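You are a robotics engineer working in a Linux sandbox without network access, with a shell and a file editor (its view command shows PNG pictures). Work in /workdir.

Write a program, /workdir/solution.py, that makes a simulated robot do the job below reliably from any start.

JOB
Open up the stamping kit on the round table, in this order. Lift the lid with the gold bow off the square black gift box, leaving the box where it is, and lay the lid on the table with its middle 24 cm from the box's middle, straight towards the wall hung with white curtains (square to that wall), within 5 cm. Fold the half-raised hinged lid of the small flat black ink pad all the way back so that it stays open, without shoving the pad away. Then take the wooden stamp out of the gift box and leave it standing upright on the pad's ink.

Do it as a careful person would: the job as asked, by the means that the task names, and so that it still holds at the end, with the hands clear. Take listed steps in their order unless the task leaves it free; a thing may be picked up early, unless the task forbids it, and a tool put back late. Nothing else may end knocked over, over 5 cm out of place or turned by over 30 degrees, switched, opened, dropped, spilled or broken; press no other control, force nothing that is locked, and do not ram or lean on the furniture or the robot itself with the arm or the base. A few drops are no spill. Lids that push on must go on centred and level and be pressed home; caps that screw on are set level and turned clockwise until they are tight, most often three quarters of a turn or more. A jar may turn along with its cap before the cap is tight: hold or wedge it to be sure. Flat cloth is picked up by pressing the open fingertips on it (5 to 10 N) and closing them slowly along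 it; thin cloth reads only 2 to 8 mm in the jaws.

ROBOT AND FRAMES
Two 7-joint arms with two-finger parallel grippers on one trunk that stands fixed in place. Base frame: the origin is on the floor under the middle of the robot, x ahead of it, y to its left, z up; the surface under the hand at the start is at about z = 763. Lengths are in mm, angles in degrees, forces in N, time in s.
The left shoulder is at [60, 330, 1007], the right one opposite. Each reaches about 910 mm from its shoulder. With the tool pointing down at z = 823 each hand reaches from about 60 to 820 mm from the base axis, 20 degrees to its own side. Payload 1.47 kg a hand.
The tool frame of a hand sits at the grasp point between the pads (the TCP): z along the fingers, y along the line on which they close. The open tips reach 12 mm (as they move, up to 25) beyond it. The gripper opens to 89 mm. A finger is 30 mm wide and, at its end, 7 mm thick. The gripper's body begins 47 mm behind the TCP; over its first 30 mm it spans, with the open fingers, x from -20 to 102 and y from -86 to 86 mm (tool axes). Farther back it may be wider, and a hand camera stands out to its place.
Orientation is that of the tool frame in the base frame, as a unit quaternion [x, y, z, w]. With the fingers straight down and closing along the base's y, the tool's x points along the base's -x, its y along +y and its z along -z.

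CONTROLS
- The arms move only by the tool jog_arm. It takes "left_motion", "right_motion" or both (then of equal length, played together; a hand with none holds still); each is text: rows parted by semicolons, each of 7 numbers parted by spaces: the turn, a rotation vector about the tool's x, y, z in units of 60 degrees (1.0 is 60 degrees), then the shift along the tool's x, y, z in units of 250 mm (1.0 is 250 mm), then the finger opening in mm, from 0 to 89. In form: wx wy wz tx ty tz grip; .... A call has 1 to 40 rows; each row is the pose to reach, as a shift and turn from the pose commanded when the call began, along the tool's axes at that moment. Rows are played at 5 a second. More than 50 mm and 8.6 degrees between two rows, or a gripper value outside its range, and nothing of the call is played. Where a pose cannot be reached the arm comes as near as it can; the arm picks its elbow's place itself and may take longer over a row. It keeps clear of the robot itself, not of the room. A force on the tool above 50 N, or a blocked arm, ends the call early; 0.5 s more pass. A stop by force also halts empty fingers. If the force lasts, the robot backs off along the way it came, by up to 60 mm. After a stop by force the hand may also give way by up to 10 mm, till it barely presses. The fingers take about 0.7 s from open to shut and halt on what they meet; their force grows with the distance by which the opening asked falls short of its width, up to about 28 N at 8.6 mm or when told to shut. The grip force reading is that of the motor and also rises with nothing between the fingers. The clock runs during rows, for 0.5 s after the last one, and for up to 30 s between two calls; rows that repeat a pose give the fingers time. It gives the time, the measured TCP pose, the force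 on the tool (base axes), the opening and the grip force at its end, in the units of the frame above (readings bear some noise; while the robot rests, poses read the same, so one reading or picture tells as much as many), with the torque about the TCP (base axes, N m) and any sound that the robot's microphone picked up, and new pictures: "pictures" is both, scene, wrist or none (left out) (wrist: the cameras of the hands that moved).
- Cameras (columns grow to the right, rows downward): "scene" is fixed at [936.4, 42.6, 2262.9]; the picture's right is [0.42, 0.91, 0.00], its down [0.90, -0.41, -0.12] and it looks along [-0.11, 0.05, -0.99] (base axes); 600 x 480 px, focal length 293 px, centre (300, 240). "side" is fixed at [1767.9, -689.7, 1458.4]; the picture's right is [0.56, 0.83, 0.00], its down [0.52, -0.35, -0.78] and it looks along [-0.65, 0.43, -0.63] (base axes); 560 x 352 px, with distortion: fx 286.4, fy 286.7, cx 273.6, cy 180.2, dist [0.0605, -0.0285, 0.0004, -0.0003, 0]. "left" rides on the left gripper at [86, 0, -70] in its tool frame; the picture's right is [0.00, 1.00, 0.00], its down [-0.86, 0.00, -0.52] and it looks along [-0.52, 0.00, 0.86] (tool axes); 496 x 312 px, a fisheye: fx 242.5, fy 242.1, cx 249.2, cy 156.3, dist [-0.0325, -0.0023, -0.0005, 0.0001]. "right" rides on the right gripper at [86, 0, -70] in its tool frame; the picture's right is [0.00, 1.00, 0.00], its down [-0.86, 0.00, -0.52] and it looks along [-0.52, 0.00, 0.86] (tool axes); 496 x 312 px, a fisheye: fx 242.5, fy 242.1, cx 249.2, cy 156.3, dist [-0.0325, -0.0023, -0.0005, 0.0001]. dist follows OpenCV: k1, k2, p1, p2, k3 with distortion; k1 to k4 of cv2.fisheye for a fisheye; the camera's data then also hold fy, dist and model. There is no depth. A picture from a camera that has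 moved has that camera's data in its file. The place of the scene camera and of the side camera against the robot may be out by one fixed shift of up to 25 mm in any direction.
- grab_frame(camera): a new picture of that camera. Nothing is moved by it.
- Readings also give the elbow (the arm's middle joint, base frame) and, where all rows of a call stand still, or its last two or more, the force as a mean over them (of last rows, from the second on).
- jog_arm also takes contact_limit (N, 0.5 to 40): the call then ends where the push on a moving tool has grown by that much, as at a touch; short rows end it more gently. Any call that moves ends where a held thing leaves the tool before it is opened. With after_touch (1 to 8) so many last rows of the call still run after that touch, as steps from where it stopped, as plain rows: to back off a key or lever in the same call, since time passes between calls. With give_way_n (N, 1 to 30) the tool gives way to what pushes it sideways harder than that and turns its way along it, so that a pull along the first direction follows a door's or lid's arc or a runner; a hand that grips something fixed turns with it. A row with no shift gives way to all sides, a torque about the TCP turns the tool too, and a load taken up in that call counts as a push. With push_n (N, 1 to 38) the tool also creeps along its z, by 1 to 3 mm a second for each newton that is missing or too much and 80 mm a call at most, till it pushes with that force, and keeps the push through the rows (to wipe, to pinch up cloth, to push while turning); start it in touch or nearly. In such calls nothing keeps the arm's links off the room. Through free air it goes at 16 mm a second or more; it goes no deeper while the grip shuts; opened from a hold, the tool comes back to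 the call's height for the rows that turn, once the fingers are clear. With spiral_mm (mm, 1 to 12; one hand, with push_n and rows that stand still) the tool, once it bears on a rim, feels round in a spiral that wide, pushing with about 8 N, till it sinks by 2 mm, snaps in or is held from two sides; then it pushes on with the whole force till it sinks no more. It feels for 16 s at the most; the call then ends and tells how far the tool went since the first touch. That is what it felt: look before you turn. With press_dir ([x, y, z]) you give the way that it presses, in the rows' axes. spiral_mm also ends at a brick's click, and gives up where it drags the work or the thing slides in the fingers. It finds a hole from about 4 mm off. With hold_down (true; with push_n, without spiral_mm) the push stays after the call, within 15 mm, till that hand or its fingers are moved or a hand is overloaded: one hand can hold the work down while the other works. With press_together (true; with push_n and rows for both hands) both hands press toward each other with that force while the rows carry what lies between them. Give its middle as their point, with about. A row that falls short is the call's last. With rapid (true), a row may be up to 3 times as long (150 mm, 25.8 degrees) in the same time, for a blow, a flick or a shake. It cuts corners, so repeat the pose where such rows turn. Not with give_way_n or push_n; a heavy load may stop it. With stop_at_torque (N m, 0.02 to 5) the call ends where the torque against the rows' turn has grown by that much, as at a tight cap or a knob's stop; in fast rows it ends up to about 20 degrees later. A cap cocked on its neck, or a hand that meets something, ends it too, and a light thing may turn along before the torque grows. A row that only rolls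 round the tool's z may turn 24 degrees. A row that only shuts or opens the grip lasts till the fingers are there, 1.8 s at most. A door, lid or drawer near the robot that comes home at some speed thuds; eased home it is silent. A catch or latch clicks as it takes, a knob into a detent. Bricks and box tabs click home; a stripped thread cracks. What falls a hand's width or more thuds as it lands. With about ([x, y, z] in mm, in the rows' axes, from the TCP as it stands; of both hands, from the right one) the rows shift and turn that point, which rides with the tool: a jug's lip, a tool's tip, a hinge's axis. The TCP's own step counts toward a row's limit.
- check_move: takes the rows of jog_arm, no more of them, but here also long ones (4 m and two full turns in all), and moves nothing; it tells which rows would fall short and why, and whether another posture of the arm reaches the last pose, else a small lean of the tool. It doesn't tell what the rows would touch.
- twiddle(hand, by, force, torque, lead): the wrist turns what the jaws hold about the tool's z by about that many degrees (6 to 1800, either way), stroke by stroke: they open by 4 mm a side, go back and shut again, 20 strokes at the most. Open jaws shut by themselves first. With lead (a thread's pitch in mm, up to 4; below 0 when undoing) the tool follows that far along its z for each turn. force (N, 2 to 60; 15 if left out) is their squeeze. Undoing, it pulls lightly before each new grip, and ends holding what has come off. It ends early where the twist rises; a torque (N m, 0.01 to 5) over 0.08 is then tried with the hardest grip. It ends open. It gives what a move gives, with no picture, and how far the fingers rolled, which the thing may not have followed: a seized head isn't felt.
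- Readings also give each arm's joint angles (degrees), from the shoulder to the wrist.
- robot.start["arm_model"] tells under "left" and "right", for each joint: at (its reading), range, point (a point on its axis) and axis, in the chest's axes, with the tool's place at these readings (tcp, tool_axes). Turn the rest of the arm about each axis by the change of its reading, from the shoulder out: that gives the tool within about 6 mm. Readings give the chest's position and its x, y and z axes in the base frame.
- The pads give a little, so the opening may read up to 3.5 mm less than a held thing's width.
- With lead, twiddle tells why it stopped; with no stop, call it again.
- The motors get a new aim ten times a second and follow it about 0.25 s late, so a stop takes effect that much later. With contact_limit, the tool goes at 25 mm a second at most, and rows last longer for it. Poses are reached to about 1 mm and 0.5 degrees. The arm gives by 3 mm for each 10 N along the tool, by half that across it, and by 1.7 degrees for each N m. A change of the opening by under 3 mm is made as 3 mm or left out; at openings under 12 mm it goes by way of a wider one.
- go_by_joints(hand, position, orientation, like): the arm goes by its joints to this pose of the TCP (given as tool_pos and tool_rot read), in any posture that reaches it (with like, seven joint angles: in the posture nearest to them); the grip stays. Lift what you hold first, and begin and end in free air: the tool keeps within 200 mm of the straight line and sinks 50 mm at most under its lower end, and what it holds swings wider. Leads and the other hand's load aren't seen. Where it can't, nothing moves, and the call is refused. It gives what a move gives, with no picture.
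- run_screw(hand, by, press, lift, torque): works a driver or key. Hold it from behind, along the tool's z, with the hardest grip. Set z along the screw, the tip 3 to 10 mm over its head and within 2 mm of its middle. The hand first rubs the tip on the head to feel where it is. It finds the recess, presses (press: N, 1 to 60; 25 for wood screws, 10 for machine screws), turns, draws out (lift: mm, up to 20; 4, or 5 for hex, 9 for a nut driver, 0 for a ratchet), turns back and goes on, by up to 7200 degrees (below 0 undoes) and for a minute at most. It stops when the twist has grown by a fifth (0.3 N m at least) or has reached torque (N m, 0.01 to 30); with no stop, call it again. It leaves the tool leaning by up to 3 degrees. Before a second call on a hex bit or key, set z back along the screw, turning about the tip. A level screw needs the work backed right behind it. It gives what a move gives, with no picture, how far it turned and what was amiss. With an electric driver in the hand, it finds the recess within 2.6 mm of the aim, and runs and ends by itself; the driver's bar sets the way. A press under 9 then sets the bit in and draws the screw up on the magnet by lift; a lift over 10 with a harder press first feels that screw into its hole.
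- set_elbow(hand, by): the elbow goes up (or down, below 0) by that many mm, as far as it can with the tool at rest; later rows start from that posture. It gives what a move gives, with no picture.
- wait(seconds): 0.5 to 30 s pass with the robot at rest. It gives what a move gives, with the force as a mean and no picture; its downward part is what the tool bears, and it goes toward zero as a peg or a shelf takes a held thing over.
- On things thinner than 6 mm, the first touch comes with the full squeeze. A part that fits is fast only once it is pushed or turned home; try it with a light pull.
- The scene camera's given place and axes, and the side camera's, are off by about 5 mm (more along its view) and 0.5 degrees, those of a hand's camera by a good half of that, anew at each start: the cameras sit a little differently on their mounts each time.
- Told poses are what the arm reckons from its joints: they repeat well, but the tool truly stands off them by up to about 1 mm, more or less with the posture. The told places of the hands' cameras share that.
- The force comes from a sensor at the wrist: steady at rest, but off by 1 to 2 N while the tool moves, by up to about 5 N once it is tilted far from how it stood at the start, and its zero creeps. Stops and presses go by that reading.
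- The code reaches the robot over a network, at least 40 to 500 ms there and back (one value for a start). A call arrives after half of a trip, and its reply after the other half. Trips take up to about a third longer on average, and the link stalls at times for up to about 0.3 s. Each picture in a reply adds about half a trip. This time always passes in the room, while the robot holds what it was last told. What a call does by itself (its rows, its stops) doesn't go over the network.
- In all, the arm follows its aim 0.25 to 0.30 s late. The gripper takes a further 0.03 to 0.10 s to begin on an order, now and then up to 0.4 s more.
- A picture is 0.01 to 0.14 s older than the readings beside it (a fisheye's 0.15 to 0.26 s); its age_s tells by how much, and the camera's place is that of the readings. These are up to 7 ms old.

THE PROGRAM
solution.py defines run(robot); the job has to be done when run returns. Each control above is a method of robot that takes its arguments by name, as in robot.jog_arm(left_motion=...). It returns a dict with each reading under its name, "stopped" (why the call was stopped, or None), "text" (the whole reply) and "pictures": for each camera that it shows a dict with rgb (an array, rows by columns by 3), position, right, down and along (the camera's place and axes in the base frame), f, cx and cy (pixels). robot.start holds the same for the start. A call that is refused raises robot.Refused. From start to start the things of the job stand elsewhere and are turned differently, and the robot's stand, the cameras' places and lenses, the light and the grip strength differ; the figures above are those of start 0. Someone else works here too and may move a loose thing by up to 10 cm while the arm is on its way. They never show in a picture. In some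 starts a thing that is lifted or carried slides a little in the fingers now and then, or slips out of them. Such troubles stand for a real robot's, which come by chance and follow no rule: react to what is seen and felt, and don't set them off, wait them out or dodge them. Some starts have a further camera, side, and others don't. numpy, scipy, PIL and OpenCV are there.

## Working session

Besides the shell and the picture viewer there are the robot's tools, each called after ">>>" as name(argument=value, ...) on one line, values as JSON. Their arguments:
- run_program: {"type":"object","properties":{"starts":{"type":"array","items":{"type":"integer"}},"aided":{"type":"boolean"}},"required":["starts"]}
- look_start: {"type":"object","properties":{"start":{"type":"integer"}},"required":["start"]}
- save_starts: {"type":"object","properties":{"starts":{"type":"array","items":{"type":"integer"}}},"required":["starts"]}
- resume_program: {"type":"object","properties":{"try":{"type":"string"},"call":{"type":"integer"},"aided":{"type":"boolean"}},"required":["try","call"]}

Start 0 reads:
t: 0.0
left_tool_pos: [450.1, 247.3, 1007.1]
left_tool_rot: [0.0, 1.0, 0.001, -0.001]
left_force: [0.0, 0.0, 0.0]
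left_ft_torque: [0.0, 0.0, 0.0]
left_width: 88.8
left_grip_force: 0.0
left_joint angles: [76.9, -28.6, -54.7, 124.7, -24.0, 74.4, -147.2]
left_elbow: [76.1, 450.0, 1278.9]
right_tool_pos: [593.2, -250.7, 997.0]
right_tool_rot: [0.0, 1.0, 0.0, 0.0]
right_force: [0.0, 0.0, 0.0]
right_ft_torque: [0.0, 0.0, 0.0]
right_width: 88.8
right_grip_force: 0.0
right_joint angles: [-53.1, 40.8, 84.5, 94.1, -40.9, 83.2, -144.6]
right_elbow: [219.1, -454.9, 1226.0]
chest position: [0.1, 0.0, 1007.1]
chest axes: [[1.0, -0.0002, 0.0], [0.0002, 1.0, 0.0], [0.0, 0.0, 1.0]]
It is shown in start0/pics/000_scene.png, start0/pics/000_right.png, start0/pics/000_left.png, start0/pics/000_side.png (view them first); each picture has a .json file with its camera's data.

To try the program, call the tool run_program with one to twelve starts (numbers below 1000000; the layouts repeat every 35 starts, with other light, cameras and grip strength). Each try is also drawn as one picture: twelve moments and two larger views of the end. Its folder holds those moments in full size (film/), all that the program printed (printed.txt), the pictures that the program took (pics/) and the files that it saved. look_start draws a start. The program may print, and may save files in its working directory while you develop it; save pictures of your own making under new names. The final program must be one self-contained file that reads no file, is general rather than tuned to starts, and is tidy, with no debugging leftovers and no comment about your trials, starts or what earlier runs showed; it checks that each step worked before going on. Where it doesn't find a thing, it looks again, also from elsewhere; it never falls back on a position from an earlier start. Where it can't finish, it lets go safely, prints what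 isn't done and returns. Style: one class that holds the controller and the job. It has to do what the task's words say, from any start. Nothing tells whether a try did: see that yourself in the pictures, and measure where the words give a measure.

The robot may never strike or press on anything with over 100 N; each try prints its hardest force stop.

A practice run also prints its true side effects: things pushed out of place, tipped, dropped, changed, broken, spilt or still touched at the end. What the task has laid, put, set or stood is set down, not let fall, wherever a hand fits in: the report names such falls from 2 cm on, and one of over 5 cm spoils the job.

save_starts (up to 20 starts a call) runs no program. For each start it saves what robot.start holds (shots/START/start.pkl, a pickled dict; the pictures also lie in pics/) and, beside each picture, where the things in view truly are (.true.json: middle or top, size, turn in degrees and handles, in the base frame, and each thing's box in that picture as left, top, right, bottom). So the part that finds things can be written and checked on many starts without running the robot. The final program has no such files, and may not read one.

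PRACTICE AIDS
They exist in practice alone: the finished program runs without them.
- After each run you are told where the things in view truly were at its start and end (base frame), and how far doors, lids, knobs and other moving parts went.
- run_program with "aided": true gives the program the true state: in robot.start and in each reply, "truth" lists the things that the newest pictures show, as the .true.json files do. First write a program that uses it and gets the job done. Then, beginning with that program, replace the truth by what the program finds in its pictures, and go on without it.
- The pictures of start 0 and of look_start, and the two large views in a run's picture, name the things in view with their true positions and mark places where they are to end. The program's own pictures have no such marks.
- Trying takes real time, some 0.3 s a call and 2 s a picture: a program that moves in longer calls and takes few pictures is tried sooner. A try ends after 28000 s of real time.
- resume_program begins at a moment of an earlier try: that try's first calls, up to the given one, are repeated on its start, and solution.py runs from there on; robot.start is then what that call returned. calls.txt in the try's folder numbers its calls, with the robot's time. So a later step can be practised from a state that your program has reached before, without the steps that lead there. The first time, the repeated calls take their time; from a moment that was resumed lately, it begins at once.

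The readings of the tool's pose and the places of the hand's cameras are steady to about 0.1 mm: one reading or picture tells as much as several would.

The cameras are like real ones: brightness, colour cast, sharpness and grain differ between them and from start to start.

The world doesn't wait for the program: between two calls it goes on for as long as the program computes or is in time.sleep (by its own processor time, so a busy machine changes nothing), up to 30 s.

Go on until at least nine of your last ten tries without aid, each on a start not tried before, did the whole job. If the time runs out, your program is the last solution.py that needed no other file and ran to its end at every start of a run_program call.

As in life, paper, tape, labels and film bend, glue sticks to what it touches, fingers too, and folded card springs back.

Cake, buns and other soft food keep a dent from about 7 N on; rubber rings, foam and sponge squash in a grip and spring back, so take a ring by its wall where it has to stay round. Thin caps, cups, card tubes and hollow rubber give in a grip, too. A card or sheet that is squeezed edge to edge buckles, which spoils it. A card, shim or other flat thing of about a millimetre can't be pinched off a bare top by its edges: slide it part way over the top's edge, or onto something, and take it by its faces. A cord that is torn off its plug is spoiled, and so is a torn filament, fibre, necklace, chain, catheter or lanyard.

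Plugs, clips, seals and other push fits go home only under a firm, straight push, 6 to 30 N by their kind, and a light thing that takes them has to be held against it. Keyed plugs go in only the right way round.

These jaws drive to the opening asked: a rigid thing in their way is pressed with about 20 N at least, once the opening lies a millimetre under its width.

```bash
cd /workdir; ls -laR . | head -50; for f in start0/pics/*.json; do echo $f; cat $f; echo; done; nproc; free -g; python3 -c "import cv2, scipy, numpy; print(cv2.__version__, scipy.__version__, numpy.__version__)"; pip list 2>/dev/null
```

```text
.:
total 16
drwxr-xr-x  4 agent agent 4096 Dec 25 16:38 .
drwxr-xr-x 22 root  root  4096 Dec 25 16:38 ..
drwxr-xr-x  2 agent agent 4096 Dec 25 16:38 pics
drwxr-xr-x  3 agent agent 4096 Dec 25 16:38 start0

./pics:
total 8
drwxr-xr-x 2 agent agent 4096 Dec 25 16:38 .
drwxr-xr-x 4 agent agent 4096 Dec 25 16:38 ..

./start0:
total 12
drwxr-xr-x 3 agent agent 4096 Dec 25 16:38 .
drwxr-xr-x 4 agent agent 4096 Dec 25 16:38 ..
drwxr-xr-x 2 agent agent 4096 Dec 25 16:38 pics

./start0/pics:
total 1200
drwxr-xr-x 2 agent agent   4096 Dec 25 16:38 .
drwxr-xr-x 3 agent agent   4096 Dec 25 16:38 ..
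-rw-r--r-- 1 agent agent    272 Jan  1  1970 000_left.json
-rw-r--r-- 1 agent agent 250183 Jan  1  1970 000_left.png
-rw-r--r-- 1 agent agent    273 Jan  1  1970 000_right.json
-rw-r--r-- 1 agent agent 179367 Jan  1  1970 000_right.png
-rw-r--r-- 1 agent agent    193 Jan  1  1970 000_scene.json
-rw-r--r-- 1 agent agent 463645 Jan  1  1970 000_scene.png
-rw-r--r-- 1 agent agent    275 Jan  1  1970 000_side.json
-rw-r--r-- 1 agent agent 300762 Jan  1  1970 000_side.png
start0/pics/000_left.json
{"position": [363.7, 247.3, 1076.0], "right": [-0.0014, 1.0, -0.0001], "down": [0.8564, 0.0012, 0.5163], "along": [0.5163, 0.0006, -0.8564], "f": 242.5, "cx": 249.2, "cy": 156.3, "fy": 242.1, "dist": [-0.0325, -0.0023, -0.0005, 0.0001], "model": "fisheye", "age_s": 0.189}
start0/pics/000_right.json
{"position": [506.9, -251.1, 1066.2], "right": [-0.0005, 1.0, -0.0012], "down": [0.8552, 0.001, 0.5182], "along": [0.5182, -0.0008, -0.8552], "f": 242.5, "cx": 249.2, "cy": 156.3, "fy": 242.1, "dist": [-0.0325, -0.0023, -0.0005, 0.0001], "model": "fisheye", "age_s": 0.208}
start0/pics/000_scene.json
{"position": [936.4, 42.6, 2262.9], "right": [0.4178, 0.9085, 0.0], "down": [0.9021, -0.4149, -0.119], "along": [-0.1081, 0.0497, -0.9929], "f": 293.1, "cx": 300.0, "cy": 240.0, "age_s": 0.056}
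start0/pics/000_side.json
{"position": [1767.9, -689.7, 1458.4], "right": [0.5553, 0.8317, 0.0], "down": [0.5227, -0.349, -0.7778], "along": [-0.6469, 0.4319, -0.6285], "f": 286.4, "cx": 273.6, "cy": 180.2, "fy": 286.7, "dist": [0.0605, -0.0285, 0.0004, -0.0003, 0], "model": "radial", "age_s": 0.087}
2
               total        used        free      shared  buff/cache   available
Mem:               3           0           3           0           0           3
Swap:              0           0           0
4.12.0 1.16.1 2.3.5
```

View /workdir/start0/pics/000_scene.png

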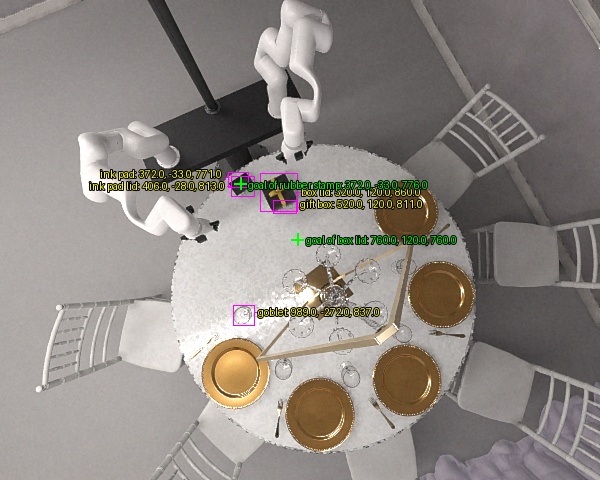

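View /workdir/start0/pics/000_right.png

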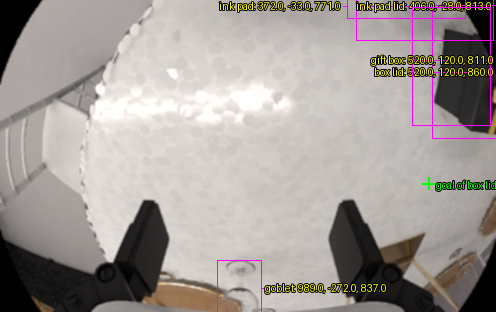

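View /workdir/start0/pics/000_left.png

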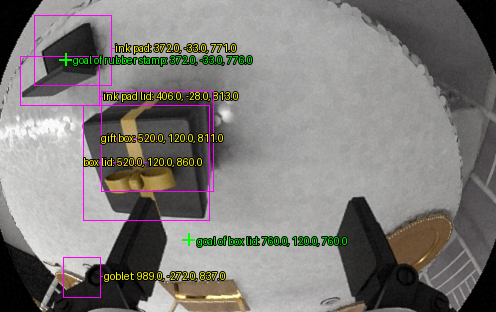

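View /workdir/start0/pics/000_side.png

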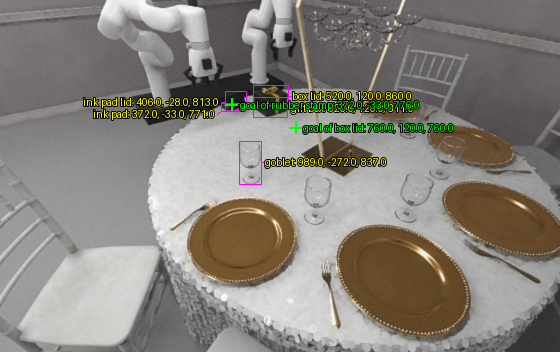

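>>> save_starts(starts=[0,1,2,3,4,5,6,7,8,9,10,11,12,13,14,15,16,17,18,19])

```text
shots/0: start.pkl, pics/000_scene.true.json, pics/000_right.true.json, pics/000_left.true.json, pics/000_side.true.json
shots/1: start.pkl, pics/000_scene.true.json, pics/000_right.true.json, pics/000_left.true.json, pics/000_side.true.json
shots/2: start.pkl, pics/000_scene.true.json, pics/000_right.true.json, pics/000_left.true.json, pics/000_side.true.json
shots/3: start.pkl, pics/000_scene.true.json, pics/000_right.true.json, pics/000_left.true.json, pics/000_side.true.json
shots/4: start.pkl, pics/000_scene.true.json, pics/000_right.true.json, pics/000_left.true.json, pics/000_side.true.json
shots/5: start.pkl, pics/000_scene.true.json, pics/000_right.true.json, pics/000_left.true.json, pics/000_side.true.json
shots/6: start.pkl, pics/000_scene.true.json, pics/000_right.true.json, pics/000_left.true.json, pics/000_side.true.json
shots/7: start.pkl, pics/000_scene.true.json, pics/000_right.true.json, pics/000_left.true.json, pics/000_side.true.json
shots/8: start.pkl, pics/000_scene.true.json, pics/000_right.true.json, pics/000_left.true.json, pics/000_side.true.json
shots/9: start.pkl, pics/000_scene.true.json, pics/000_right.true.json, pics/000_left.true.json, pics/000_side.true.json
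shots/10: start.pkl, pics/000_scene.true.json, pics/000_right.true.json, pics/000_left.true.json, pics/000_side.true.json
shots/11: start.pkl, pics/000_scene.true.json, pics/000_right.true.json, pics/000_left.true.json, pics/000_side.true.json
shots/12: start.pkl, pics/000_scene.true.json, pics/000_right.true.json, pics/000_left.true.json, pics/000_side.true.json
shots/13: start.pkl, pics/000_scene.true.json, pics/000_right.true.json, pics/000_left.true.json, pics/000_side.true.json
shots/14: start.pkl, pics/000_scene.true.json, pics/000_right.true.json, pics/000_left.true.json, pics/000_side.true.json
shots/15: start.pkl, pics/000_scene.true.json, pics/000_right.true.json, pics/000_left.true.json, pics/000_side.true.json
shots/16: start.pkl, pics/000_scene.true.json, pics/000_right.true.json, pics/000_left.true.json, pics/000_side.true.json
shots/17: start.pkl, pics/000_scene.true.json, pics/000_right.true.json, pics/000_left.true.json, pics/000_side.true.json
shots/18: start.pkl, pics/000_scene.true.json, pics/000_right.true.json, pics/000_left.true.json, pics/000_side.true.json
shots/19: start.pkl, pics/000_scene.true.json, pics/000_right.true.json, pics/000_left.true.json, pics/000_side.true.json
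```

>>> look_start(start=1)

```text
t: 0.0
left_tool_pos: [438.8, 146.0, 1033.4]
left_tool_rot: [0.001, 1.0, 0.001, -0.001]
left_force: [0.0, 0.0, 0.0]
left_ft_torque: [0.0, 0.0, 0.0]
left_width: 88.8
left_grip_force: 0.0
left_joint angles: [40.3, -11.4, -13.1, 117.8, -2.7, 73.4, -151.9]
left_elbow: [62.0, 344.1, 1304.1]
right_tool_pos: [489.7, -239.9, 994.1]
right_tool_rot: [0.001, 1.0, 0.0, 0.0]
right_force: [0.0, 0.0, 0.0]
right_ft_torque: [0.0, 0.0, 0.0]
right_width: 88.8
right_grip_force: 0.0
right_joint angles: [76.0, -14.0, -59.2, 119.6, -13.0, 68.2, -157.5]
right_elbow: [93.2, -385.1, 1298.3]
chest position: [0.0, 0.0, 1007.0]
chest axes: [[1.0, -0.0002, 0.0], [0.0002, 1.0, 0.0], [0.0, 0.0, 1.0]]
pictures: runs/002_start1/pics/000_scene.png, runs/002_start1/pics/000_right.png, runs/002_start1/pics/000_left.png, runs/002_start1/pics/000_side.png
```

>>> save_starts(starts=[20,21,22,23,24,25,26,27,28,29,30,31,32,33,34])

```text
shots/20: start.pkl, pics/000_scene.true.json, pics/000_right.true.json, pics/000_left.true.json, pics/000_side.true.json
shots/21: start.pkl, pics/000_scene.true.json, pics/000_right.true.json, pics/000_left.true.json, pics/000_side.true.json
shots/22: start.pkl, pics/000_scene.true.json, pics/000_right.true.json, pics/000_left.true.json, pics/000_side.true.json
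shots/23: start.pkl, pics/000_scene.true.json, pics/000_right.true.json, pics/000_left.true.json, pics/000_side.true.json
shots/24: start.pkl, pics/000_scene.true.json, pics/000_right.true.json, pics/000_left.true.json, pics/000_side.true.json
shots/25: start.pkl, pics/000_scene.true.json, pics/000_right.true.json, pics/000_left.true.json, pics/000_side.true.json
shots/26: start.pkl, pics/000_scene.true.json, pics/000_right.true.json, pics/000_left.true.json, pics/000_side.true.json
shots/27: start.pkl, pics/000_scene.true.json, pics/000_right.true.json, pics/000_left.true.json, pics/000_side.true.json
shots/28: start.pkl, pics/000_scene.true.json, pics/000_right.true.json, pics/000_left.true.json, pics/000_side.true.json
shots/29: start.pkl, pics/000_scene.true.json, pics/000_right.true.json, pics/000_left.true.json, pics/000_side.true.json
shots/30: start.pkl, pics/000_scene.true.json, pics/000_right.true.json, pics/000_left.true.json, pics/000_side.true.json
shots/31: start.pkl, pics/000_scene.true.json, pics/000_right.true.json, pics/000_left.true.json, pics/000_side.true.json
shots/32: start.pkl, pics/000_scene.true.json, pics/000_right.true.json, pics/000_left.true.json, pics/000_side.true.json
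shots/33: start.pkl, pics/000_scene.true.json, pics/000_right.true.json, pics/000_left.true.json, pics/000_side.true.json
shots/34: start.pkl, pics/000_scene.true.json, pics/000_right.true.json, pics/000_left.true.json, pics/000_side.true.json
```

```bash
cd /workdir; ls shots/0 shots/0/pics; for f in shots/0/pics/*.true.json; do echo $f; cat $f; echo; done; python3 -c "
import pickle
s=pickle.load(open('shots/0/start.pkl','rb'))
for k,v in s.items():
    if k=='pictures':
        for c,p in v.items(): print(c,{kk:(vv if kk!='rgb' else vv.shape) for kk,vv in p.items()})
    else: print(k,':',v)
"
```

```text
shots/0:
pics
start.pkl

shots/0/pics:
000_left.json
000_left.png
000_left.true.json
000_right.json
000_right.png
000_right.true.json
000_scene.json
000_scene.png
000_scene.true.json
000_side.json
000_side.png
000_side.true.json
shots/0/pics/000_left.true.json
{"time_s": 0.0, "things": [{"name": "box lid", "centre": [520.0, 120.0, 860.0], "size": [139.0, 139.0, 52.0], "yaw": -90.0, "tilt": 0, "foot_top_z": [834.0, 886.0], "box": [83, 105, 209, 220]}, {"name": "far round table", "top": [1051.0, 118.0, 763.0], "size": [1040.0, 1040.0], "yaw": -90.0}, {"name": "ink pad lid", "centre": [406.0, -28.0, 813.0], "moves": "turns", "axis": [-0.17, 0.99, 0.0], "pivot": [409.0, -27.0, 775.0], "now": 70.0, "shut_open": [0.0, 178.0], "box": [20, 56, 99, 105]}, {"name": "ink pad", "top": [372.0, -33.0, 776.0], "size": [96.0, 58.0], "yaw": -80.0}, {"name": "gift box", "centre": [520.0, 120.0, 811.0], "size": [131.0, 131.0, 97.0], "yaw": -90.0, "tilt": 0, "foot_top_z": [763.0, 860.0], "box": [101, 91, 213, 191]}, {"name": "ink pad", "centre": [372.0, -33.0, 771.0], "size": [110.0, 72.0, 16.0], "yaw": -80.0, "tilt": 0, "foot_top_z": [763.0, 779.0], "box": [34, 15, 111, 85]}, {"name":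 "goblet", "centre": [989.0, -272.0, 837.0], "size": [79.0, 79.0, 148.0], "yaw": -90.0, "tilt": 0, "foot_top_z": [763.0, 911.0], "box": [63, 257, 100, 297]}]}
shots/0/pics/000_right.true.json
{"time_s": 0.0, "things": [{"name": "box lid", "centre": [520.0, 120.0, 860.0], "size": [139.0, 139.0, 52.0], "yaw": -90.0, "tilt": 0, "foot_top_z": [834.0, 886.0], "box": [432, 5, 511, 138]}, {"name": "far round table", "top": [1051.0, 118.0, 763.0], "size": [1040.0, 1040.0], "yaw": -90.0}, {"name": "ink pad lid", "centre": [406.0, -28.0, 813.0], "moves": "turns", "axis": [-0.17, 0.99, 0.0], "pivot": [409.0, -27.0, 775.0], "now": 70.0, "shut_open": [0.0, 178.0], "box": [356, -74, 493, 40]}, {"name": "ink pad", "top": [372.0, -33.0, 776.0], "size": [96.0, 58.0], "yaw": -80.0}, {"name": "gift box", "centre": [520.0, 120.0, 811.0], "size": [131.0, 131.0, 97.0], "yaw": -90.0, "tilt": 0, "foot_top_z": [763.0, 860.0], "box": [412, 7, 490, 125]}, {"name": "ink pad", "centre": [372.0, -33.0, 771.0], "size": [110.0, 72.0, 16.0], "yaw": -80.0, "tilt": 0, "foot_top_z": [763.0, 779.0], "box": [347, -83, 465, 18]}, {"name": "goblet", "centre": [989.0, -272.0, 837.0], "size": [79.0, 79.0, 148.0], "yaw": -90.0, "tilt": 0, "foot_top_z": [763.0, 911.0], "box": [217, 260, 261, 313]}]}
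shots/0/pics/000_scene.true.json
{"time_s": 0.0, "things": [{"name": "box lid", "centre": [520.0, 120.0, 860.0], "size": [139.0, 139.0, 52.0], "yaw": -90.0, "tilt": 0, "foot_top_z": [834.0, 886.0], "box": [260, 173, 297, 211]}, {"name": "far round table", "top": [1051.0, 118.0, 763.0], "size": [1040.0, 1040.0], "yaw": -90.0}, {"name": "ink pad lid", "centre": [406.0, -28.0, 813.0], "moves": "turns", "axis": [-0.17, 0.99, 0.0], "pivot": [409.0, -27.0, 775.0], "now": 70.0, "shut_open": [0.0, 178.0], "box": [231, 176, 254, 196]}, {"name": "ink pad", "top": [372.0, -33.0, 776.0], "size": [96.0, 58.0], "yaw": -80.0}, {"name": "gift box", "centre": [520.0, 120.0, 811.0], "size": [131.0, 131.0, 97.0], "yaw": -90.0, "tilt": 0, "foot_top_z": [763.0, 860.0], "box": [273, 200, 296, 213]}, {"name": "ink pad", "centre": [372.0, -33.0, 771.0], "size": [110.0, 72.0, 16.0], "yaw": -80.0, "tilt": 0, "foot_top_z": [763.0, 779.0], "box": [228, 172, 248, 187]}, {"name": "goblet", "centre": [989.0, -272.0, 837.0], "size": [79.0, 79.0, 148.0], "yaw": -90.0, "tilt": 0, "foot_top_z": [763.0, 911.0], "box": [233, 305, 254, 325]}]}
shots/0/pics/000_side.true.json
{"time_s": 0.0, "things": [{"name": "box lid", "centre": [520.0, 120.0, 860.0], "size": [139.0, 139.0, 52.0], "yaw": -90.0, "tilt": 0, "foot_top_z": [834.0, 886.0], "box": [253, 85, 288, 105]}, {"name": "far round table", "top": [1051.0, 118.0, 763.0], "size": [1040.0, 1040.0], "yaw": -90.0}, {"name": "ink pad lid", "centre": [406.0, -28.0, 813.0], "moves": "turns", "axis": [-0.17, 0.99, 0.0], "pivot": [409.0, -27.0, 775.0], "now": 70.0, "shut_open": [0.0, 178.0], "box": [225, 91, 246, 110]}, {"name": "ink pad", "top": [372.0, -33.0, 776.0], "size": [96.0, 58.0], "yaw": -80.0}, {"name": "gift box", "centre": [520.0, 120.0, 811.0], "size":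 [131.0, 131.0, 97.0], "yaw": -90.0, "tilt": 0, "foot_top_z": [763.0, 860.0], "box": [253, 97, 287, 117]}, {"name": "ink pad", "centre": [372.0, -33.0, 771.0], "size": [110.0, 72.0, 16.0], "yaw": -80.0, "tilt": 0, "foot_top_z": [763.0, 779.0], "box": [221, 103, 245, 111]}, {"name": "goblet", "centre": [989.0, -272.0, 837.0], "size": [79.0, 79.0, 148.0], "yaw": -90.0, "tilt": 0, "foot_top_z": [763.0, 911.0], "box": [239, 141, 261, 184]}]}
stopped : None
text : t: 0.0
left_tool_pos: [450.1, 247.3, 1007.1]
left_tool_rot: [0.0, 1.0, 0.001, -0.001]
left_force: [0.0, 0.0, 0.0]
left_ft_torque: [0.0, 0.0, 0.0]
left_width: 88.8
left_grip_force: 0.0
left_joint angles: [76.9, -28.6, -54.7, 124.7, -24.0, 74.4, -147.2]
left_elbow: [76.1, 450.0, 1278.9]
right_tool_pos: [593.2, -250.7, 997.0]
right_tool_rot: [0.0, 1.0, 0.0, 0.0]
right_force: [0.0, 0.0, 0.0]
right_ft_torque: [0.0, 0.0, 0.0]
right_width: 88.8
right_grip_force: 0.0
right_joint angles: [-53.1, 40.8, 84.5, 94.1, -40.9, 83.2, -144.6]
right_elbow: [219.1, -454.9, 1226.0]
chest position: [0.1, 0.0, 1007.1]
chest axes: [[1.0, -0.0002, 0.0], [0.0002, 1.0, 0.0], [0.0, 0.0, 1.0]]
t : 0.0
left_tool_pos : [450.1, 247.3, 1007.1]
left_tool_rot : [0.0, 1.0, 0.001, -0.001]
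left_force : [0.0, 0.0, 0.0]
left_ft_torque : [0.0, 0.0, 0.0]
left_width : 88.8
left_grip_force : 0.0
left_joint angles : [76.9, -28.6, -54.7, 124.7, -24.0, 74.4, -147.2]
left_elbow : [76.1, 450.0, 1278.9]
right_tool_pos : [593.2, -250.7, 997.0]
right_tool_rot : [0.0, 1.0, 0.0, 0.0]
right_force : [0.0, 0.0, 0.0]
right_ft_torque : [0.0, 0.0, 0.0]
right_width : 88.8
right_grip_force : 0.0
right_joint angles : [-53.1, 40.8, 84.5, 94.1, -40.9, 83.2, -144.6]
right_elbow : [219.1, -454.9, 1226.0]
chest position : [0.1, 0.0, 1007.1]
chest axes : [[1.0, -0.0002, 0.0], [0.0002, 1.0, 0.0], [0.0, 0.0, 1.0]]
scene {'position': array([ 936.4,   42.6, 2262.9]), 'right': array([0.4178, 0.9085, 0.    ]), 'down': array([ 0.9021, -0.4149, -0.119 ]), 'along': array([-0.1081,  0.0497, -0.9929]), 'f': 293.1, 'cx': 300.0, 'cy': 240.0, 'age_s': 0.056, 'rgb': (480, 600, 3)}
right {'position': array([ 506.9, -251.1, 1066.2]), 'right': array([-5.0e-04,  1.0e+00, -1.2e-03]), 'down': array([0.8552, 0.001 , 0.5182]), 'along': array([ 5.182e-01, -8.000e-04, -8.552e-01]), 'f': 242.5, 'cx': 249.2, 'cy': 156.3, 'fy': 242.1, 'dist': array([-0.0325, -0.0023, -0.0005,  0.0001]), 'model': 'fisheye', 'age_s': 0.208, 'rgb': (312, 496, 3)}
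left {'position': array([ 363.7,  247.3, 1076. ]), 'right': array([-1.4e-03,  1.0e+00, -1.0e-04]), 'down': array([0.8564, 0.0012, 0.5163]), 'along': array([ 5.163e-01,  6.000e-04, -8.564e-01]), 'f': 242.5, 'cx': 249.2, 'cy': 156.3, 'fy': 242.1, 'dist': array([-0.0325, -0.0023, -0.0005,  0.0001]), 'model': 'fisheye', 'age_s': 0.189, 'rgb': (312, 496, 3)}
side {'position': array([1767.9, -689.7, 1458.4]), 'right': array([0.5553, 0.8317, 0.    ]), 'down': array([ 0.5227, -0.349 , -0.7778]), 'along': array([-0.6469,  0.4319, -0.6285]), 'f': 286.4, 'cx': 273.6, 'cy': 180.2, 'fy': 286.7, 'dist': array([ 0.0605, -0.0285,  0.0004, -0.0003,  0.    ]), 'model': 'radial', 'age_s': 0.087, 'rgb': (352, 560, 3)}
arm_model : {'left': {'at': [76.93, -28.62, -54.65, 124.66, -23.96, 74.37, -147.22], 'range': [[-175.0, 175.0], [-116.0, 118.0], [-175.0, 175.0], [-3.0, 181.0], [-175.0, 175.0], [-95.0, 178.0], [-175.0, 175.0]], 'point': [[60.0, 330.0, 0.0], [60.0, 330.0, 0.0], [28.3, 466.7, 257.2], [76.0, 450.4, 271.7], [386.5, 288.2, 247.0], [386.5, 288.2, 247.0], [450.2, 247.2, 149.9]], 'axis': [[0.0, 0.0, -1.0], [0.9741, 0.2261, 0.0], [0.1083, -0.4666, -0.8778], [0.4017, 0.8283, -0.3907], [-0.8096, 0.5206, 0.2712], [0.5409, 0.8411, 0.0001], [0.0015, -0.0011, 1.0]], 'slides': [False, False, False, False, False, False, False], 'tcp': [450.0, 247.4, 0.1], 'tool_axes': [[-1.0, -0.0007, 0.0015], [-0.0007, 1.0, 0.0011], [-0.0015, 0.0011, -1.0]]}, 'right': {'at': [-53.09, 40.79, 84.51, 94.11, -40.91, 83.25, -144.55], 'range': [[-175.0, 175.0], [-116.0, 118.0], [-175.0, 175.0], [-3.0, 181.0], [-175.0, 175.0], [-95.0, 178.0], [-175.0, 175.0]], 'point': [[60.0, -330.0, 0.0], [60.0, -330.0, 0.0], [174.9, -483.0, 221.8], [219.0, -454.7, 218.6], [531.1, -294.8, 236.8], [531.1, -294.8, 236.8], [593.1, -250.7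, 139.9]], 'axis': [[0.0, 0.0, 1.0], [0.7996, 0.6005, 0.0], [0.3923, -0.5223, 0.7572], [-0.3761, 0.6601, 0.6502], [0.8091, 0.5759, -0.1167], [-0.5799, 0.8147, -0.0001], [0.0008, 0.0004, -1.0]], 'slides': [False, False, False, False, False, False, False], 'tcp': [593.2, -250.7, -9.9], 'tool_axes': [[-1.0, 0.0001, -0.0008], [0.0001, 1.0, 0.0004], [0.0008, 0.0004, -1.0]]}}
```

```bash
cd /workdir; cat > summ.py <<'E'
import pickle, json, glob, numpy as np
for i in range(35):
    s=pickle.load(open(f'shots/{i}/start.pkl','rb'))
    T={}
    for f in glob.glob(f'shots/{i}/pics/*.true.json'):
        for t in json.load(open(f))['things']:
            T[t['name']+('_top' if 'top' in t else '')]=t
    g=lambda n,k: T.get(n,{}).get(k)
    print(i, list(s['pictures']), 'L',s['left_tool_pos'],'R',s['right_tool_pos'], 'chest', s['chest position'])
    print('   box',g('gift box','centre'),g('gift box','size'),g('gift box','yaw'),'lid',g('box lid','size'),g('box lid','foot_top_z'),g('box lid','yaw'),'table',g('far round table_top','top'),g('far round table_top','yaw'))
    print('   pad',g('ink pad','centre'),g('ink pad','size'),g('ink pad','yaw'),'piv',g('ink pad lid','pivot'),g('ink pad lid','axis'),g('ink pad lid','now'),g('ink pad lid','shut_open'), [ (k,v.get('centre')) for k,v in T.items() if k not in ('gift box','box lid','far round table_top','ink pad','ink pad lid','ink pad_top')])
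E
python3 summ.py
```

```text
0 ['scene', 'right', 'left', 'side'] L [450.1, 247.3, 1007.1] R [593.2, -250.7, 997.0] chest [0.1, 0.0, 1007.1]
   box [520.0, 120.0, 811.0] [131.0, 131.0, 97.0] -90.0 lid [139.0, 139.0, 52.0] [834.0, 886.0] -90.0 table [1051.0, 118.0, 763.0] -90.0
   pad [372.0, -33.0, 771.0] [110.0, 72.0, 16.0] -80.0 piv [409.0, -27.0, 775.0] [-0.17, 0.99, 0.0] 70.0 [0.0, 178.0] [('goblet', [989.0, -272.0, 837.0])]
1 ['scene', 'right', 'left', 'side'] L [438.8, 146.0, 1033.4] R [489.7, -239.9, 994.1] chest [0.0, 0.0, 1007.0]
   box [570.0, 120.0, 811.0] [131.0, 131.0, 97.0] -90.0 lid [139.0, 139.0, 52.0] [834.0, 886.0] -90.0 table [1101.0, 118.0, 763.0] -90.0
   pad [609.0, -102.0, 771.0] [110.0, 72.0, 16.0] 96.0 piv [572.0, -106.0, 775.0] [0.1, -0.99, 0.0] 70.0 [0.0, 178.0] []
2 ['scene', 'right', 'left', 'side'] L [456.9, 73.5, 1033.7] R [542.7, -335.8, 1019.2] chest [-0.1, -0.1, 1007.0]
   box [570.0, 170.0, 811.0] [131.0, 131.0, 97.0] -90.0 lid [139.0, 139.0, 52.0] [834.0, 886.0] -90.0 table [1101.0, 168.0, 763.0] -90.0
   pad [626.0, -324.0, 771.0] [110.0, 72.0, 16.0] -133.0 piv [653.0, -349.0, 775.0] [0.68, 0.73, 0.0] 70.0 [0.0, 178.0] []
3 ['scene', 'right', 'left', 'side'] L [423.8, 185.6, 1079.9] R [418.1, -198.0, 1083.4] chest [-0.1, 0.0, 1007.0]
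   box [520.0, 120.0, 811.0] [131.0, 131.0, 97.0] -90.0 lid [139.0, 139.0, 52.0] [834.0, 886.0] -90.0 table [1051.0, 118.0, 763.0] -90.0
   pad [377.0, -46.0, 771.0] [110.0, 72.0, 16.0] 152.0 piv [359.0, -79.0, 775.0] [0.88, -0.47, 0.0] 70.0 [0.0, 178.0] []
4 ['scene', 'right', 'left', 'side'] L [453.4, 92.3, 1033.7] R [381.2, -261.5, 1099.8] chest [-0.0, -0.1, 1007.1]
   box [570.0, 120.0, 811.0] [131.0, 131.0, 97.0] -90.0 lid [139.0, 139.0, 52.0] [834.0, 886.0] -90.0 table [1101.0, 118.0, 763.0] -90.0
   pad [655.0, -284.0, 771.0] [110.0, 72.0, 16.0] 84.0 piv [618.0, -280.0, 775.0] [-0.1, -0.99, 0.0] 70.0 [0.0, 178.0] []
5 ['scene', 'right', 'left', 'side'] L [409.8, 214.1, 1060.0] R [371.1, -124.6, 1073.7] chest [0.1, -0.0, 1007.0]
   box [520.0, 120.0, 811.0] [131.0, 131.0, 97.0] -90.0 lid [139.0, 139.0, 52.0] [834.0, 886.0] -90.0 table [1051.0, 118.0, 763.0] -90.0
   pad [680.0, -124.0, 771.0] [110.0, 72.0, 16.0] 23.0 piv [665.0, -90.0, 775.0] [-0.92, -0.39, 0.0] 70.0 [0.0, 178.0] []
6 ['scene', 'right', 'left', 'side'] L [381.2, 91.1, 1075.4] R [413.5, -263.2, 1047.1] chest [0.2, 0.0, 1007.2]
   box [520.0, 120.0, 811.0] [131.0, 131.0, 97.0] -90.0 lid [139.0, 139.0, 52.0] [834.0, 886.0] -90.0 table [1051.0, 118.0, 763.0] -90.0
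   pad [612.0, -295.0, 771.0] [110.0, 72.0, 16.0] -52.0 piv [641.0, -272.0, 775.0] [-0.61, 0.79, 0.0] 70.0 [0.0, 178.0] []
7 ['scene', 'right', 'left', 'side'] L [442.1, 136.7, 1000.8] R [402.7, -228.3, 1103.6] chest [0.0, -0.0, 1006.9]
   box [570.0, 70.0, 811.0] [131.0, 131.0, 97.0] -90.0 lid [139.0, 139.0, 52.0] [834.0, 886.0] -90.0 table [1101.0, 68.0, 763.0] -90.0
   pad [612.0, -114.0, 771.0] [110.0, 72.0, 16.0] 130.0 piv [583.0, -138.0, 775.0] [0.64, -0.77, 0.0] 70.0 [0.0, 178.0] []
8 ['scene', 'right', 'left', 'side'] L [424.6, 184.0, 1068.0] R [445.8, -123.7, 1058.9] chest [0.1, 0.0, 1006.8]
   box [520.0, 120.0, 811.0] [131.0, 131.0, 97.0] -90.0 lid [139.0, 139.0, 52.0] [834.0, 886.0] -90.0 table [1051.0, 118.0, 763.0] -90.0
   pad [658.0, -29.0, 771.0] [110.0, 72.0, 16.0] 20.0 piv [645.0, 6.0, 775.0] [-0.94, -0.34, 0.0] 70.0 [0.0, 178.0] []
9 ['scene', 'right', 'left', 'side'] L [439.6, 146.8, 1029.8] R [377.6, -267.6, 1094.4] chest [0.1, -0.0, 1006.7]
   box [520.0, 170.0, 811.0] [131.0, 131.0, 97.0] -90.0 lid [139.0, 139.0, 52.0] [834.0, 886.0] -90.0 table [1051.0, 168.0, 763.0] -90.0
   pad [563.0, -244.0, 771.0] [110.0, 72.0, 16.0] -179.0 piv [563.0, -281.0, 775.0] [1.0, 0.01, 0.0] 70.0 [0.0, 178.0] []
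10 ['scene', 'right', 'left', 'side'] L [378.3, 572.9, 1077.8] R [382.8, -259.7, 1094.4] chest [0.0, 0.0, 1007.1]
   box None None None lid [139.0, 139.0, 52.0] [834.0, 886.0] -90.0 table [1101.0, 68.0, 763.0] -90.0
   pad None None None piv [761.0, -174.0, 775.0] [0.96, -0.27, 0.0] 70.0 [0.0, 178.0] []
11 ['scene', 'right', 'left', 'side'] L [407.9, 217.2, 1036.3] R [368.5, -132.4, 1075.6] chest [-0.0, 0.0, 1007.2]
   box [520.0, 170.0, 811.0] [131.0, 131.0, 97.0] -90.0 lid [139.0, 139.0, 52.0] [834.0, 886.0] -90.0 table [1051.0, 168.0, 763.0] -90.0
   pad [600.0, -148.0, 771.0] [110.0, 72.0, 16.0] 1.0 piv [599.0, -111.0, 775.0] [-1.0, -0.02, 0.0] 70.0 [0.0, 178.0] []
12 ['scene', 'right', 'left', 'side'] L [449.6, 107.6, 1029.3] R [390.2, -248.5, 1104.1] chest [-0.2, 0.1, 1007.0]
   box [520.0, 120.0, 811.0] [131.0, 131.0, 97.0] -90.0 lid [139.0, 139.0, 52.0] [834.0, 886.0] -90.0 table [1051.0, 118.0, 763.0] -90.0
   pad [641.0, -170.0, 771.0] [110.0, 72.0, 16.0] 92.0 piv [604.0, -171.0, 775.0] [0.04, -1.0, 0.0] 70.0 [0.0, 178.0] []
13 ['scene', 'right', 'left', 'side'] L [439.9, 143.3, 1036.1] R [431.1, -258.1, 1072.3] chest [0.2, -0.2, 1007.0]
   box [570.0, 120.0, 811.0] [131.0, 131.0, 97.0] -90.0 lid [139.0, 139.0, 52.0] [834.0, 886.0] -90.0 table [1101.0, 118.0, 763.0] -90.0
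   pad [456.0, -134.0, 771.0] [110.0, 72.0, 16.0] -83.0 piv [493.0, -129.0, 775.0] [-0.12, 0.99, 0.0] 70.0 [0.0, 178.0] []
14 ['scene', 'right', 'left', 'side'] L [449.0, 234.7, 1054.5] R [429.2, -172.8, 1074.2] chest [0.0, -0.2, 1006.9]
   box [520.0, 120.0, 811.0] [131.0, 131.0, 97.0] -90.0 lid [139.0, 139.0, 52.0] [834.0, 886.0] -90.0 table [1051.0, 118.0, 763.0] -90.0
   pad [665.0, -15.0, 771.0] [110.0, 72.0, 16.0] 165.0 piv [655.0, -51.0, 775.0] [0.97, -0.26, 0.0] 70.0 [0.0, 178.0] []
15 ['scene', 'right', 'left', 'side'] L [453.1, 92.7, 1050.7] R [413.9, -207.0, 1016.2] chest [-0.1, 0.1, 1006.9]
   box [570.0, 70.0, 811.0] [131.0, 131.0, 97.0] -90.0 lid [139.0, 139.0, 52.0] [834.0, 886.0] -90.0 table [1101.0, 68.0, 763.0] -90.0
   pad [692.0, -210.0, 771.0] [110.0, 72.0, 16.0] 19.0 piv [680.0, -175.0, 775.0] [-0.95, -0.32, 0.0] 70.0 [0.0, 178.0] []
16 ['scene', 'right', 'left', 'side'] L [415.4, 204.4, 1087.9] R [448.5, -114.2, 1030.3] chest [-0.0, -0.1, 1007.1]
   box [520.0, 170.0, 811.0] [131.0, 131.0, 97.0] -90.0 lid [139.0, 139.0, 52.0] [834.0, 886.0] -90.0 table [1051.0, 168.0, 763.0] -90.0
   pad [416.0, -54.0, 771.0] [110.0, 72.0, 16.0] -16.0 piv [426.0, -18.0, 775.0] [-0.96, 0.27, 0.0] 70.0 [0.0, 178.0] []
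17 ['scene', 'right', 'left', 'side'] L [411.5, 210.9, 1027.1] R [375.3, -111.1, 1066.8] chest [-0.4, -0.2, 1006.8]
   box [520.0, 170.0, 811.0] [131.0, 131.0, 97.0] -90.0 lid [139.0, 139.0, 52.0] [834.0, 886.0] -90.0 table [1051.0, 168.0, 763.0] -90.0
   pad [486.0, -9.0, 771.0] [110.0, 72.0, 16.0] -179.0 piv [487.0, -46.0, 775.0] [1.0, 0.02, 0.0] 70.0 [0.0, 178.0] []
18 ['scene', 'right', 'left', 'side'] L [450.3, 668.1, 1043.6] R [357.1, -161.1, 1095.3] chest [-0.2, 0.0, 1007.0]
   box None None None lid [139.0, 139.0, 52.0] [834.0, 886.0] -90.0 table [1101.0, 118.0, 763.0] -90.0
   pad [602.0, -163.0, 771.0] [110.0, 72.0, 16.0] -27.0 piv [619.0, -130.0, 775.0] [-0.89, 0.45, 0.0] 70.0 [0.0, 178.0] []
19 ['scene', 'right', 'left', 'side'] L [363.2, 146.6, 1097.1] R [414.0, -207.1, 1080.4] chest [0.1, 0.1, 1007.0]
   box [570.0, 70.0, 811.0] [131.0, 131.0, 97.0] -90.0 lid [139.0, 139.0, 52.0] [834.0, 886.0] -90.0 table [1101.0, 68.0, 763.0] -90.0
   pad [449.0, -93.0, 771.0] [110.0, 72.0, 16.0] 104.0 piv [413.0, -102.0, 775.0] [0.25, -0.97, 0.0] 70.0 [0.0, 178.0] []
20 ['scene', 'right', 'left', 'side'] L [481.7, 229.9, 1004.6] R [365.7, -139.4, 1077.0] chest [-0.0, 0.1, 1007.0]
   box [520.0, 120.0, 811.0] [131.0, 131.0, 97.0] -90.0 lid [139.0, 139.0, 52.0] [834.0, 886.0] -90.0 table [1051.0, 118.0, 763.0] -90.0
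   pad [483.0, -86.0, 771.0] [110.0, 72.0, 16.0] -39.0 piv [506.0, -57.0, 775.0] [-0.78, 0.63, 0.0] 70.0 [0.0, 178.0] []
21 ['scene', 'right', 'left', 'side'] L [351.8, 171.9, 1098.9] R [441.2, -139.3, 1042.9] chest [-0.0, -0.0, 1007.0]
   box [520.0, 120.0, 811.0] [131.0, 131.0, 97.0] -90.0 lid [139.0, 139.0, 52.0] [834.0, 886.0] -90.0 table [1051.0, 118.0, 763.0] -90.0
   pad [577.0, -35.0, 771.0] [110.0, 72.0, 16.0] -54.0 piv [607.0, -13.0, 775.0] [-0.59, 0.81, 0.0] 70.0 [0.0, 178.0] []
22 ['scene', 'right', 'left', 'side'] L [385.0, 72.1, 1082.7] R [455.2, -336.2, 1032.4] chest [-0.1, -0.1, 1007.1]
   box [520.0, 120.0, 811.0] [131.0, 131.0, 97.0] -90.0 lid [139.0, 139.0, 52.0] [834.0, 886.0] -90.0 table [1051.0, 118.0, 763.0] -90.0
   pad [565.0, -262.0, 771.0] [110.0, 72.0, 16.0] -79.0 piv [602.0, -255.0, 775.0] [-0.19, 0.98, 0.0] 70.0 [0.0, 178.0] []
23 ['scene', 'right', 'left', 'side'] L [415.1, 205.1, 1076.1] R [422.9, -190.2, 1060.2] chest [-0.1, -0.1, 1006.9]
   box [520.0, 170.0, 811.0] [131.0, 131.0, 97.0] -90.0 lid [139.0, 139.0, 52.0] [834.0, 886.0] -90.0 table [1051.0, 168.0, 763.0] -90.0
   pad [505.0, -41.0, 771.0] [110.0, 72.0, 16.0] -135.0 piv [531.0, -67.0, 775.0] [0.71, 0.7, 0.0] 70.0 [0.0, 178.0] []
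24 ['scene', 'right', 'left', 'side'] L [461.9, 295.6, 1013.4] R [375.5, -111.1, 1102.7] chest [0.1, -0.1, 1007.1]
   box [520.0, 120.0, 811.0] [131.0, 131.0, 97.0] -90.0 lid [139.0, 139.0, 52.0] [834.0, 886.0] -90.0 table [1051.0, 118.0, 763.0] -90.0
   pad [431.0, -22.0, 771.0] [110.0, 72.0, 16.0] 84.0 piv [394.0, -18.0, 775.0] [-0.11, -0.99, 0.0] 70.0 [0.0, 178.0] []
25 ['scene', 'right', 'left', 'side'] L [429.1, 173.0, 1015.5] R [362.1, -149.9, 1088.0] chest [0.1, 0.1, 1006.8]
   box [520.0, 120.0, 811.0] [131.0, 131.0, 97.0] -90.0 lid [139.0, 139.0, 52.0] [834.0, 886.0] -90.0 table [1051.0, 118.0, 763.0] -90.0
   pad [451.0, -90.0, 771.0] [110.0, 72.0, 16.0] 36.0 piv [429.0, -60.0, 775.0] [-0.81, -0.58, 0.0] 70.0 [0.0, 178.0] []
26 ['scene', 'right', 'left', 'side'] L [477.7, 374.3, 1003.5] R [379.7, -95.1, 1081.7] chest [0.1, -0.1, 1007.0]
   box [520.0, 170.0, 811.0] [131.0, 131.0, 97.0] -90.0 lid [139.0, 139.0, 52.0] [834.0, 886.0] -90.0 table [1051.0, 168.0, 763.0] -90.0
   pad [394.0, 19.0, 771.0] [110.0, 72.0, 16.0] 104.0 piv [358.0, 10.0, 775.0] [0.25, -0.97, 0.0] 70.0 [0.0, 178.0] []
27 ['scene', 'right', 'left', 'side'] L [449.3, 111.5, 1043.8] R [481.1, -315.0, 1013.1] chest [0.2, 0.0, 1006.8]
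   box [520.0, 120.0, 811.0] [131.0, 131.0, 97.0] -90.0 lid [139.0, 139.0, 52.0] [834.0, 886.0] -90.0 table [1051.0, 118.0, 763.0] -90.0
   pad [605.0, -165.0, 771.0] [110.0, 72.0, 16.0] -172.0 piv [610.0, -202.0, 775.0] [0.99, 0.14, 0.0] 70.0 [0.0, 178.0] []
28 ['scene', 'right', 'left', 'side'] L [372.6, 121.4, 1101.0] R [385.0, -256.1, 1084.4] chest [-0.0, -0.0, 1007.1]
   box [570.0, 70.0, 811.0] [131.0, 131.0, 97.0] -90.0 lid [139.0, 139.0, 52.0] [834.0, 886.0] -90.0 table [1101.0, 68.0, 763.0] -90.0
   pad None None None piv [742.0, -168.0, 775.0] [0.77, 0.64, 0.0] 70.0 [0.0, 178.0] []
29 ['scene', 'right', 'left', 'side'] L [409.4, 215.7, 1046.4] R [422.4, -189.5, 1063.0] chest [-0.0, 0.2, 1006.9]
   box [520.0, 170.0, 811.0] [131.0, 131.0, 97.0] -90.0 lid [139.0, 139.0, 52.0] [834.0, 886.0] -90.0 table [1051.0, 168.0, 763.0] -90.0
   pad [539.0, -115.0, 771.0] [110.0, 72.0, 16.0] -62.0 piv [572.0, -97.0, 775.0] [-0.47, 0.88, 0.0] 70.0 [0.0, 178.0] []
30 ['scene', 'right', 'left', 'side'] L [356.2, 162.1, 1103.8] R [442.4, -134.9, 1045.9] chest [0.0, 0.1, 1006.8]
   box [570.0, 120.0, 811.0] [131.0, 131.0, 97.0] -90.0 lid [139.0, 139.0, 52.0] [834.0, 886.0] -90.0 table [1101.0, 118.0, 763.0] -90.0
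   pad [505.0, -34.0, 771.0] [110.0, 72.0, 16.0] -152.0 piv [523.0, -67.0, 775.0] [0.88, 0.47, 0.0] 70.0 [0.0, 178.0] []
31 ['scene', 'right', 'left', 'side'] L [430.6, 169.5, 1006.0] R [368.1, -133.7, 1084.2] chest [-0.0, 0.0, 1007.0]
   box [520.0, 170.0, 811.0] [131.0, 131.0, 97.0] -90.0 lid [139.0, 139.0, 52.0] [834.0, 886.0] -90.0 table [1051.0, 168.0, 763.0] -90.0
   pad None None None piv [749.0, -101.0, 775.0] [-0.84, 0.55, 0.0] 70.0 [0.0, 178.0] []
32 ['scene', 'right', 'left', 'side'] L [416.2, 202.5, 1050.3] R [357.4, -159.7, 1097.4] chest [0.1, -0.0, 1006.9]
   box [520.0, 120.0, 811.0] [131.0, 131.0, 97.0] -90.0 lid [139.0, 139.0, 52.0] [834.0, 886.0] -90.0 table [1051.0, 118.0, 763.0] -90.0
   pad [600.0, -77.0, 771.0] [110.0, 72.0, 16.0] 83.0 piv [563.0, -72.0, 775.0] [-0.13, -0.99, 0.0] 70.0 [0.0, 178.0] []
33 ['scene', 'right', 'left', 'side'] L [449.4, 210.4, 1058.1] R [493.5, -237.2, 994.9] chest [-0.0, -0.1, 1007.0]
   box [520.0, 120.0, 811.0] [131.0, 131.0, 97.0] -90.0 lid [139.0, 139.0, 52.0] [834.0, 886.0] -90.0 table [1051.0, 118.0, 763.0] -90.0
   pad [424.0, -123.0, 771.0] [110.0, 72.0, 16.0] 94.0 piv [387.0, -126.0, 775.0] [0.07, -1.0, 0.0] 70.0 [0.0, 178.0] []
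34 ['scene', 'right', 'left', 'side'] L [371.1, 125.4, 1079.9] R [386.0, -255.7, 1103.7] chest [-0.1, -0.2, 1006.8]
   box [520.0, 120.0, 811.0] [131.0, 131.0, 97.0] -90.0 lid [139.0, 139.0, 52.0] [834.0, 886.0] -90.0 table [1051.0, 118.0, 763.0] -90.0
   pad None None None piv [748.0, -245.0, 775.0] [0.34, 0.94, 0.0] 70.0 [0.0, 178.0] []
```

```bash
cd /workdir; mkdir -p v; cat > mont.py <<'E'
import sys, cv2, numpy as np
def mont(files, out, cols=3, scale=1.0, labels=None, crop=None):
    ims=[]
    for i,f in enumerate(files):
        im=cv2.imread(f) if isinstance(f,str) else f
        if crop: im=im[crop[1]:crop[3],crop[0]:crop[2]]
        im=cv2.resize(im,None,fx=scale,fy=scale,interpolation=cv2.INTER_CUBIC if scale>1 else cv2.INTER_AREA)
        cv2.putText(im,str(labels[i]) if labels else (f if isinstance(f,str) else str(i)),(3,14),0,0.45,(0,0,255),1)
        ims.append(im)
    h=max(i.shape[0] for i in ims); w=max(i.shape[1] for i in ims)
    rows=(len(ims)+cols-1)//cols
    M=np.zeros((rows*h,cols*w,3),np.uint8)
    for k,im in enumerate(ims):
        M[k//cols*h:k//cols*h+im.shape[0],k%cols*w:k%cols*w+im.shape[1]]=im
    cv2.imwrite(out,M)
if __name__=='__main__':
    mont(sys.argv[4:],sys.argv[1],int(sys.argv[2]),float(sys.argv[3]))
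E
python3 mont.py v/a.png 3 1 shots/{1,2,3,10,18,28}/pics/000_scene.png; python3 mont.py v/b.png 3 1 shots/{1,2,3,10,18,28,31,34,8}/pics/000_side.png; python3 mont.py v/c.png 4 1 shots/{1,2,3,10,18,28,31,34}/pics/000_{right,left}.png
```

```text
(no output)
```

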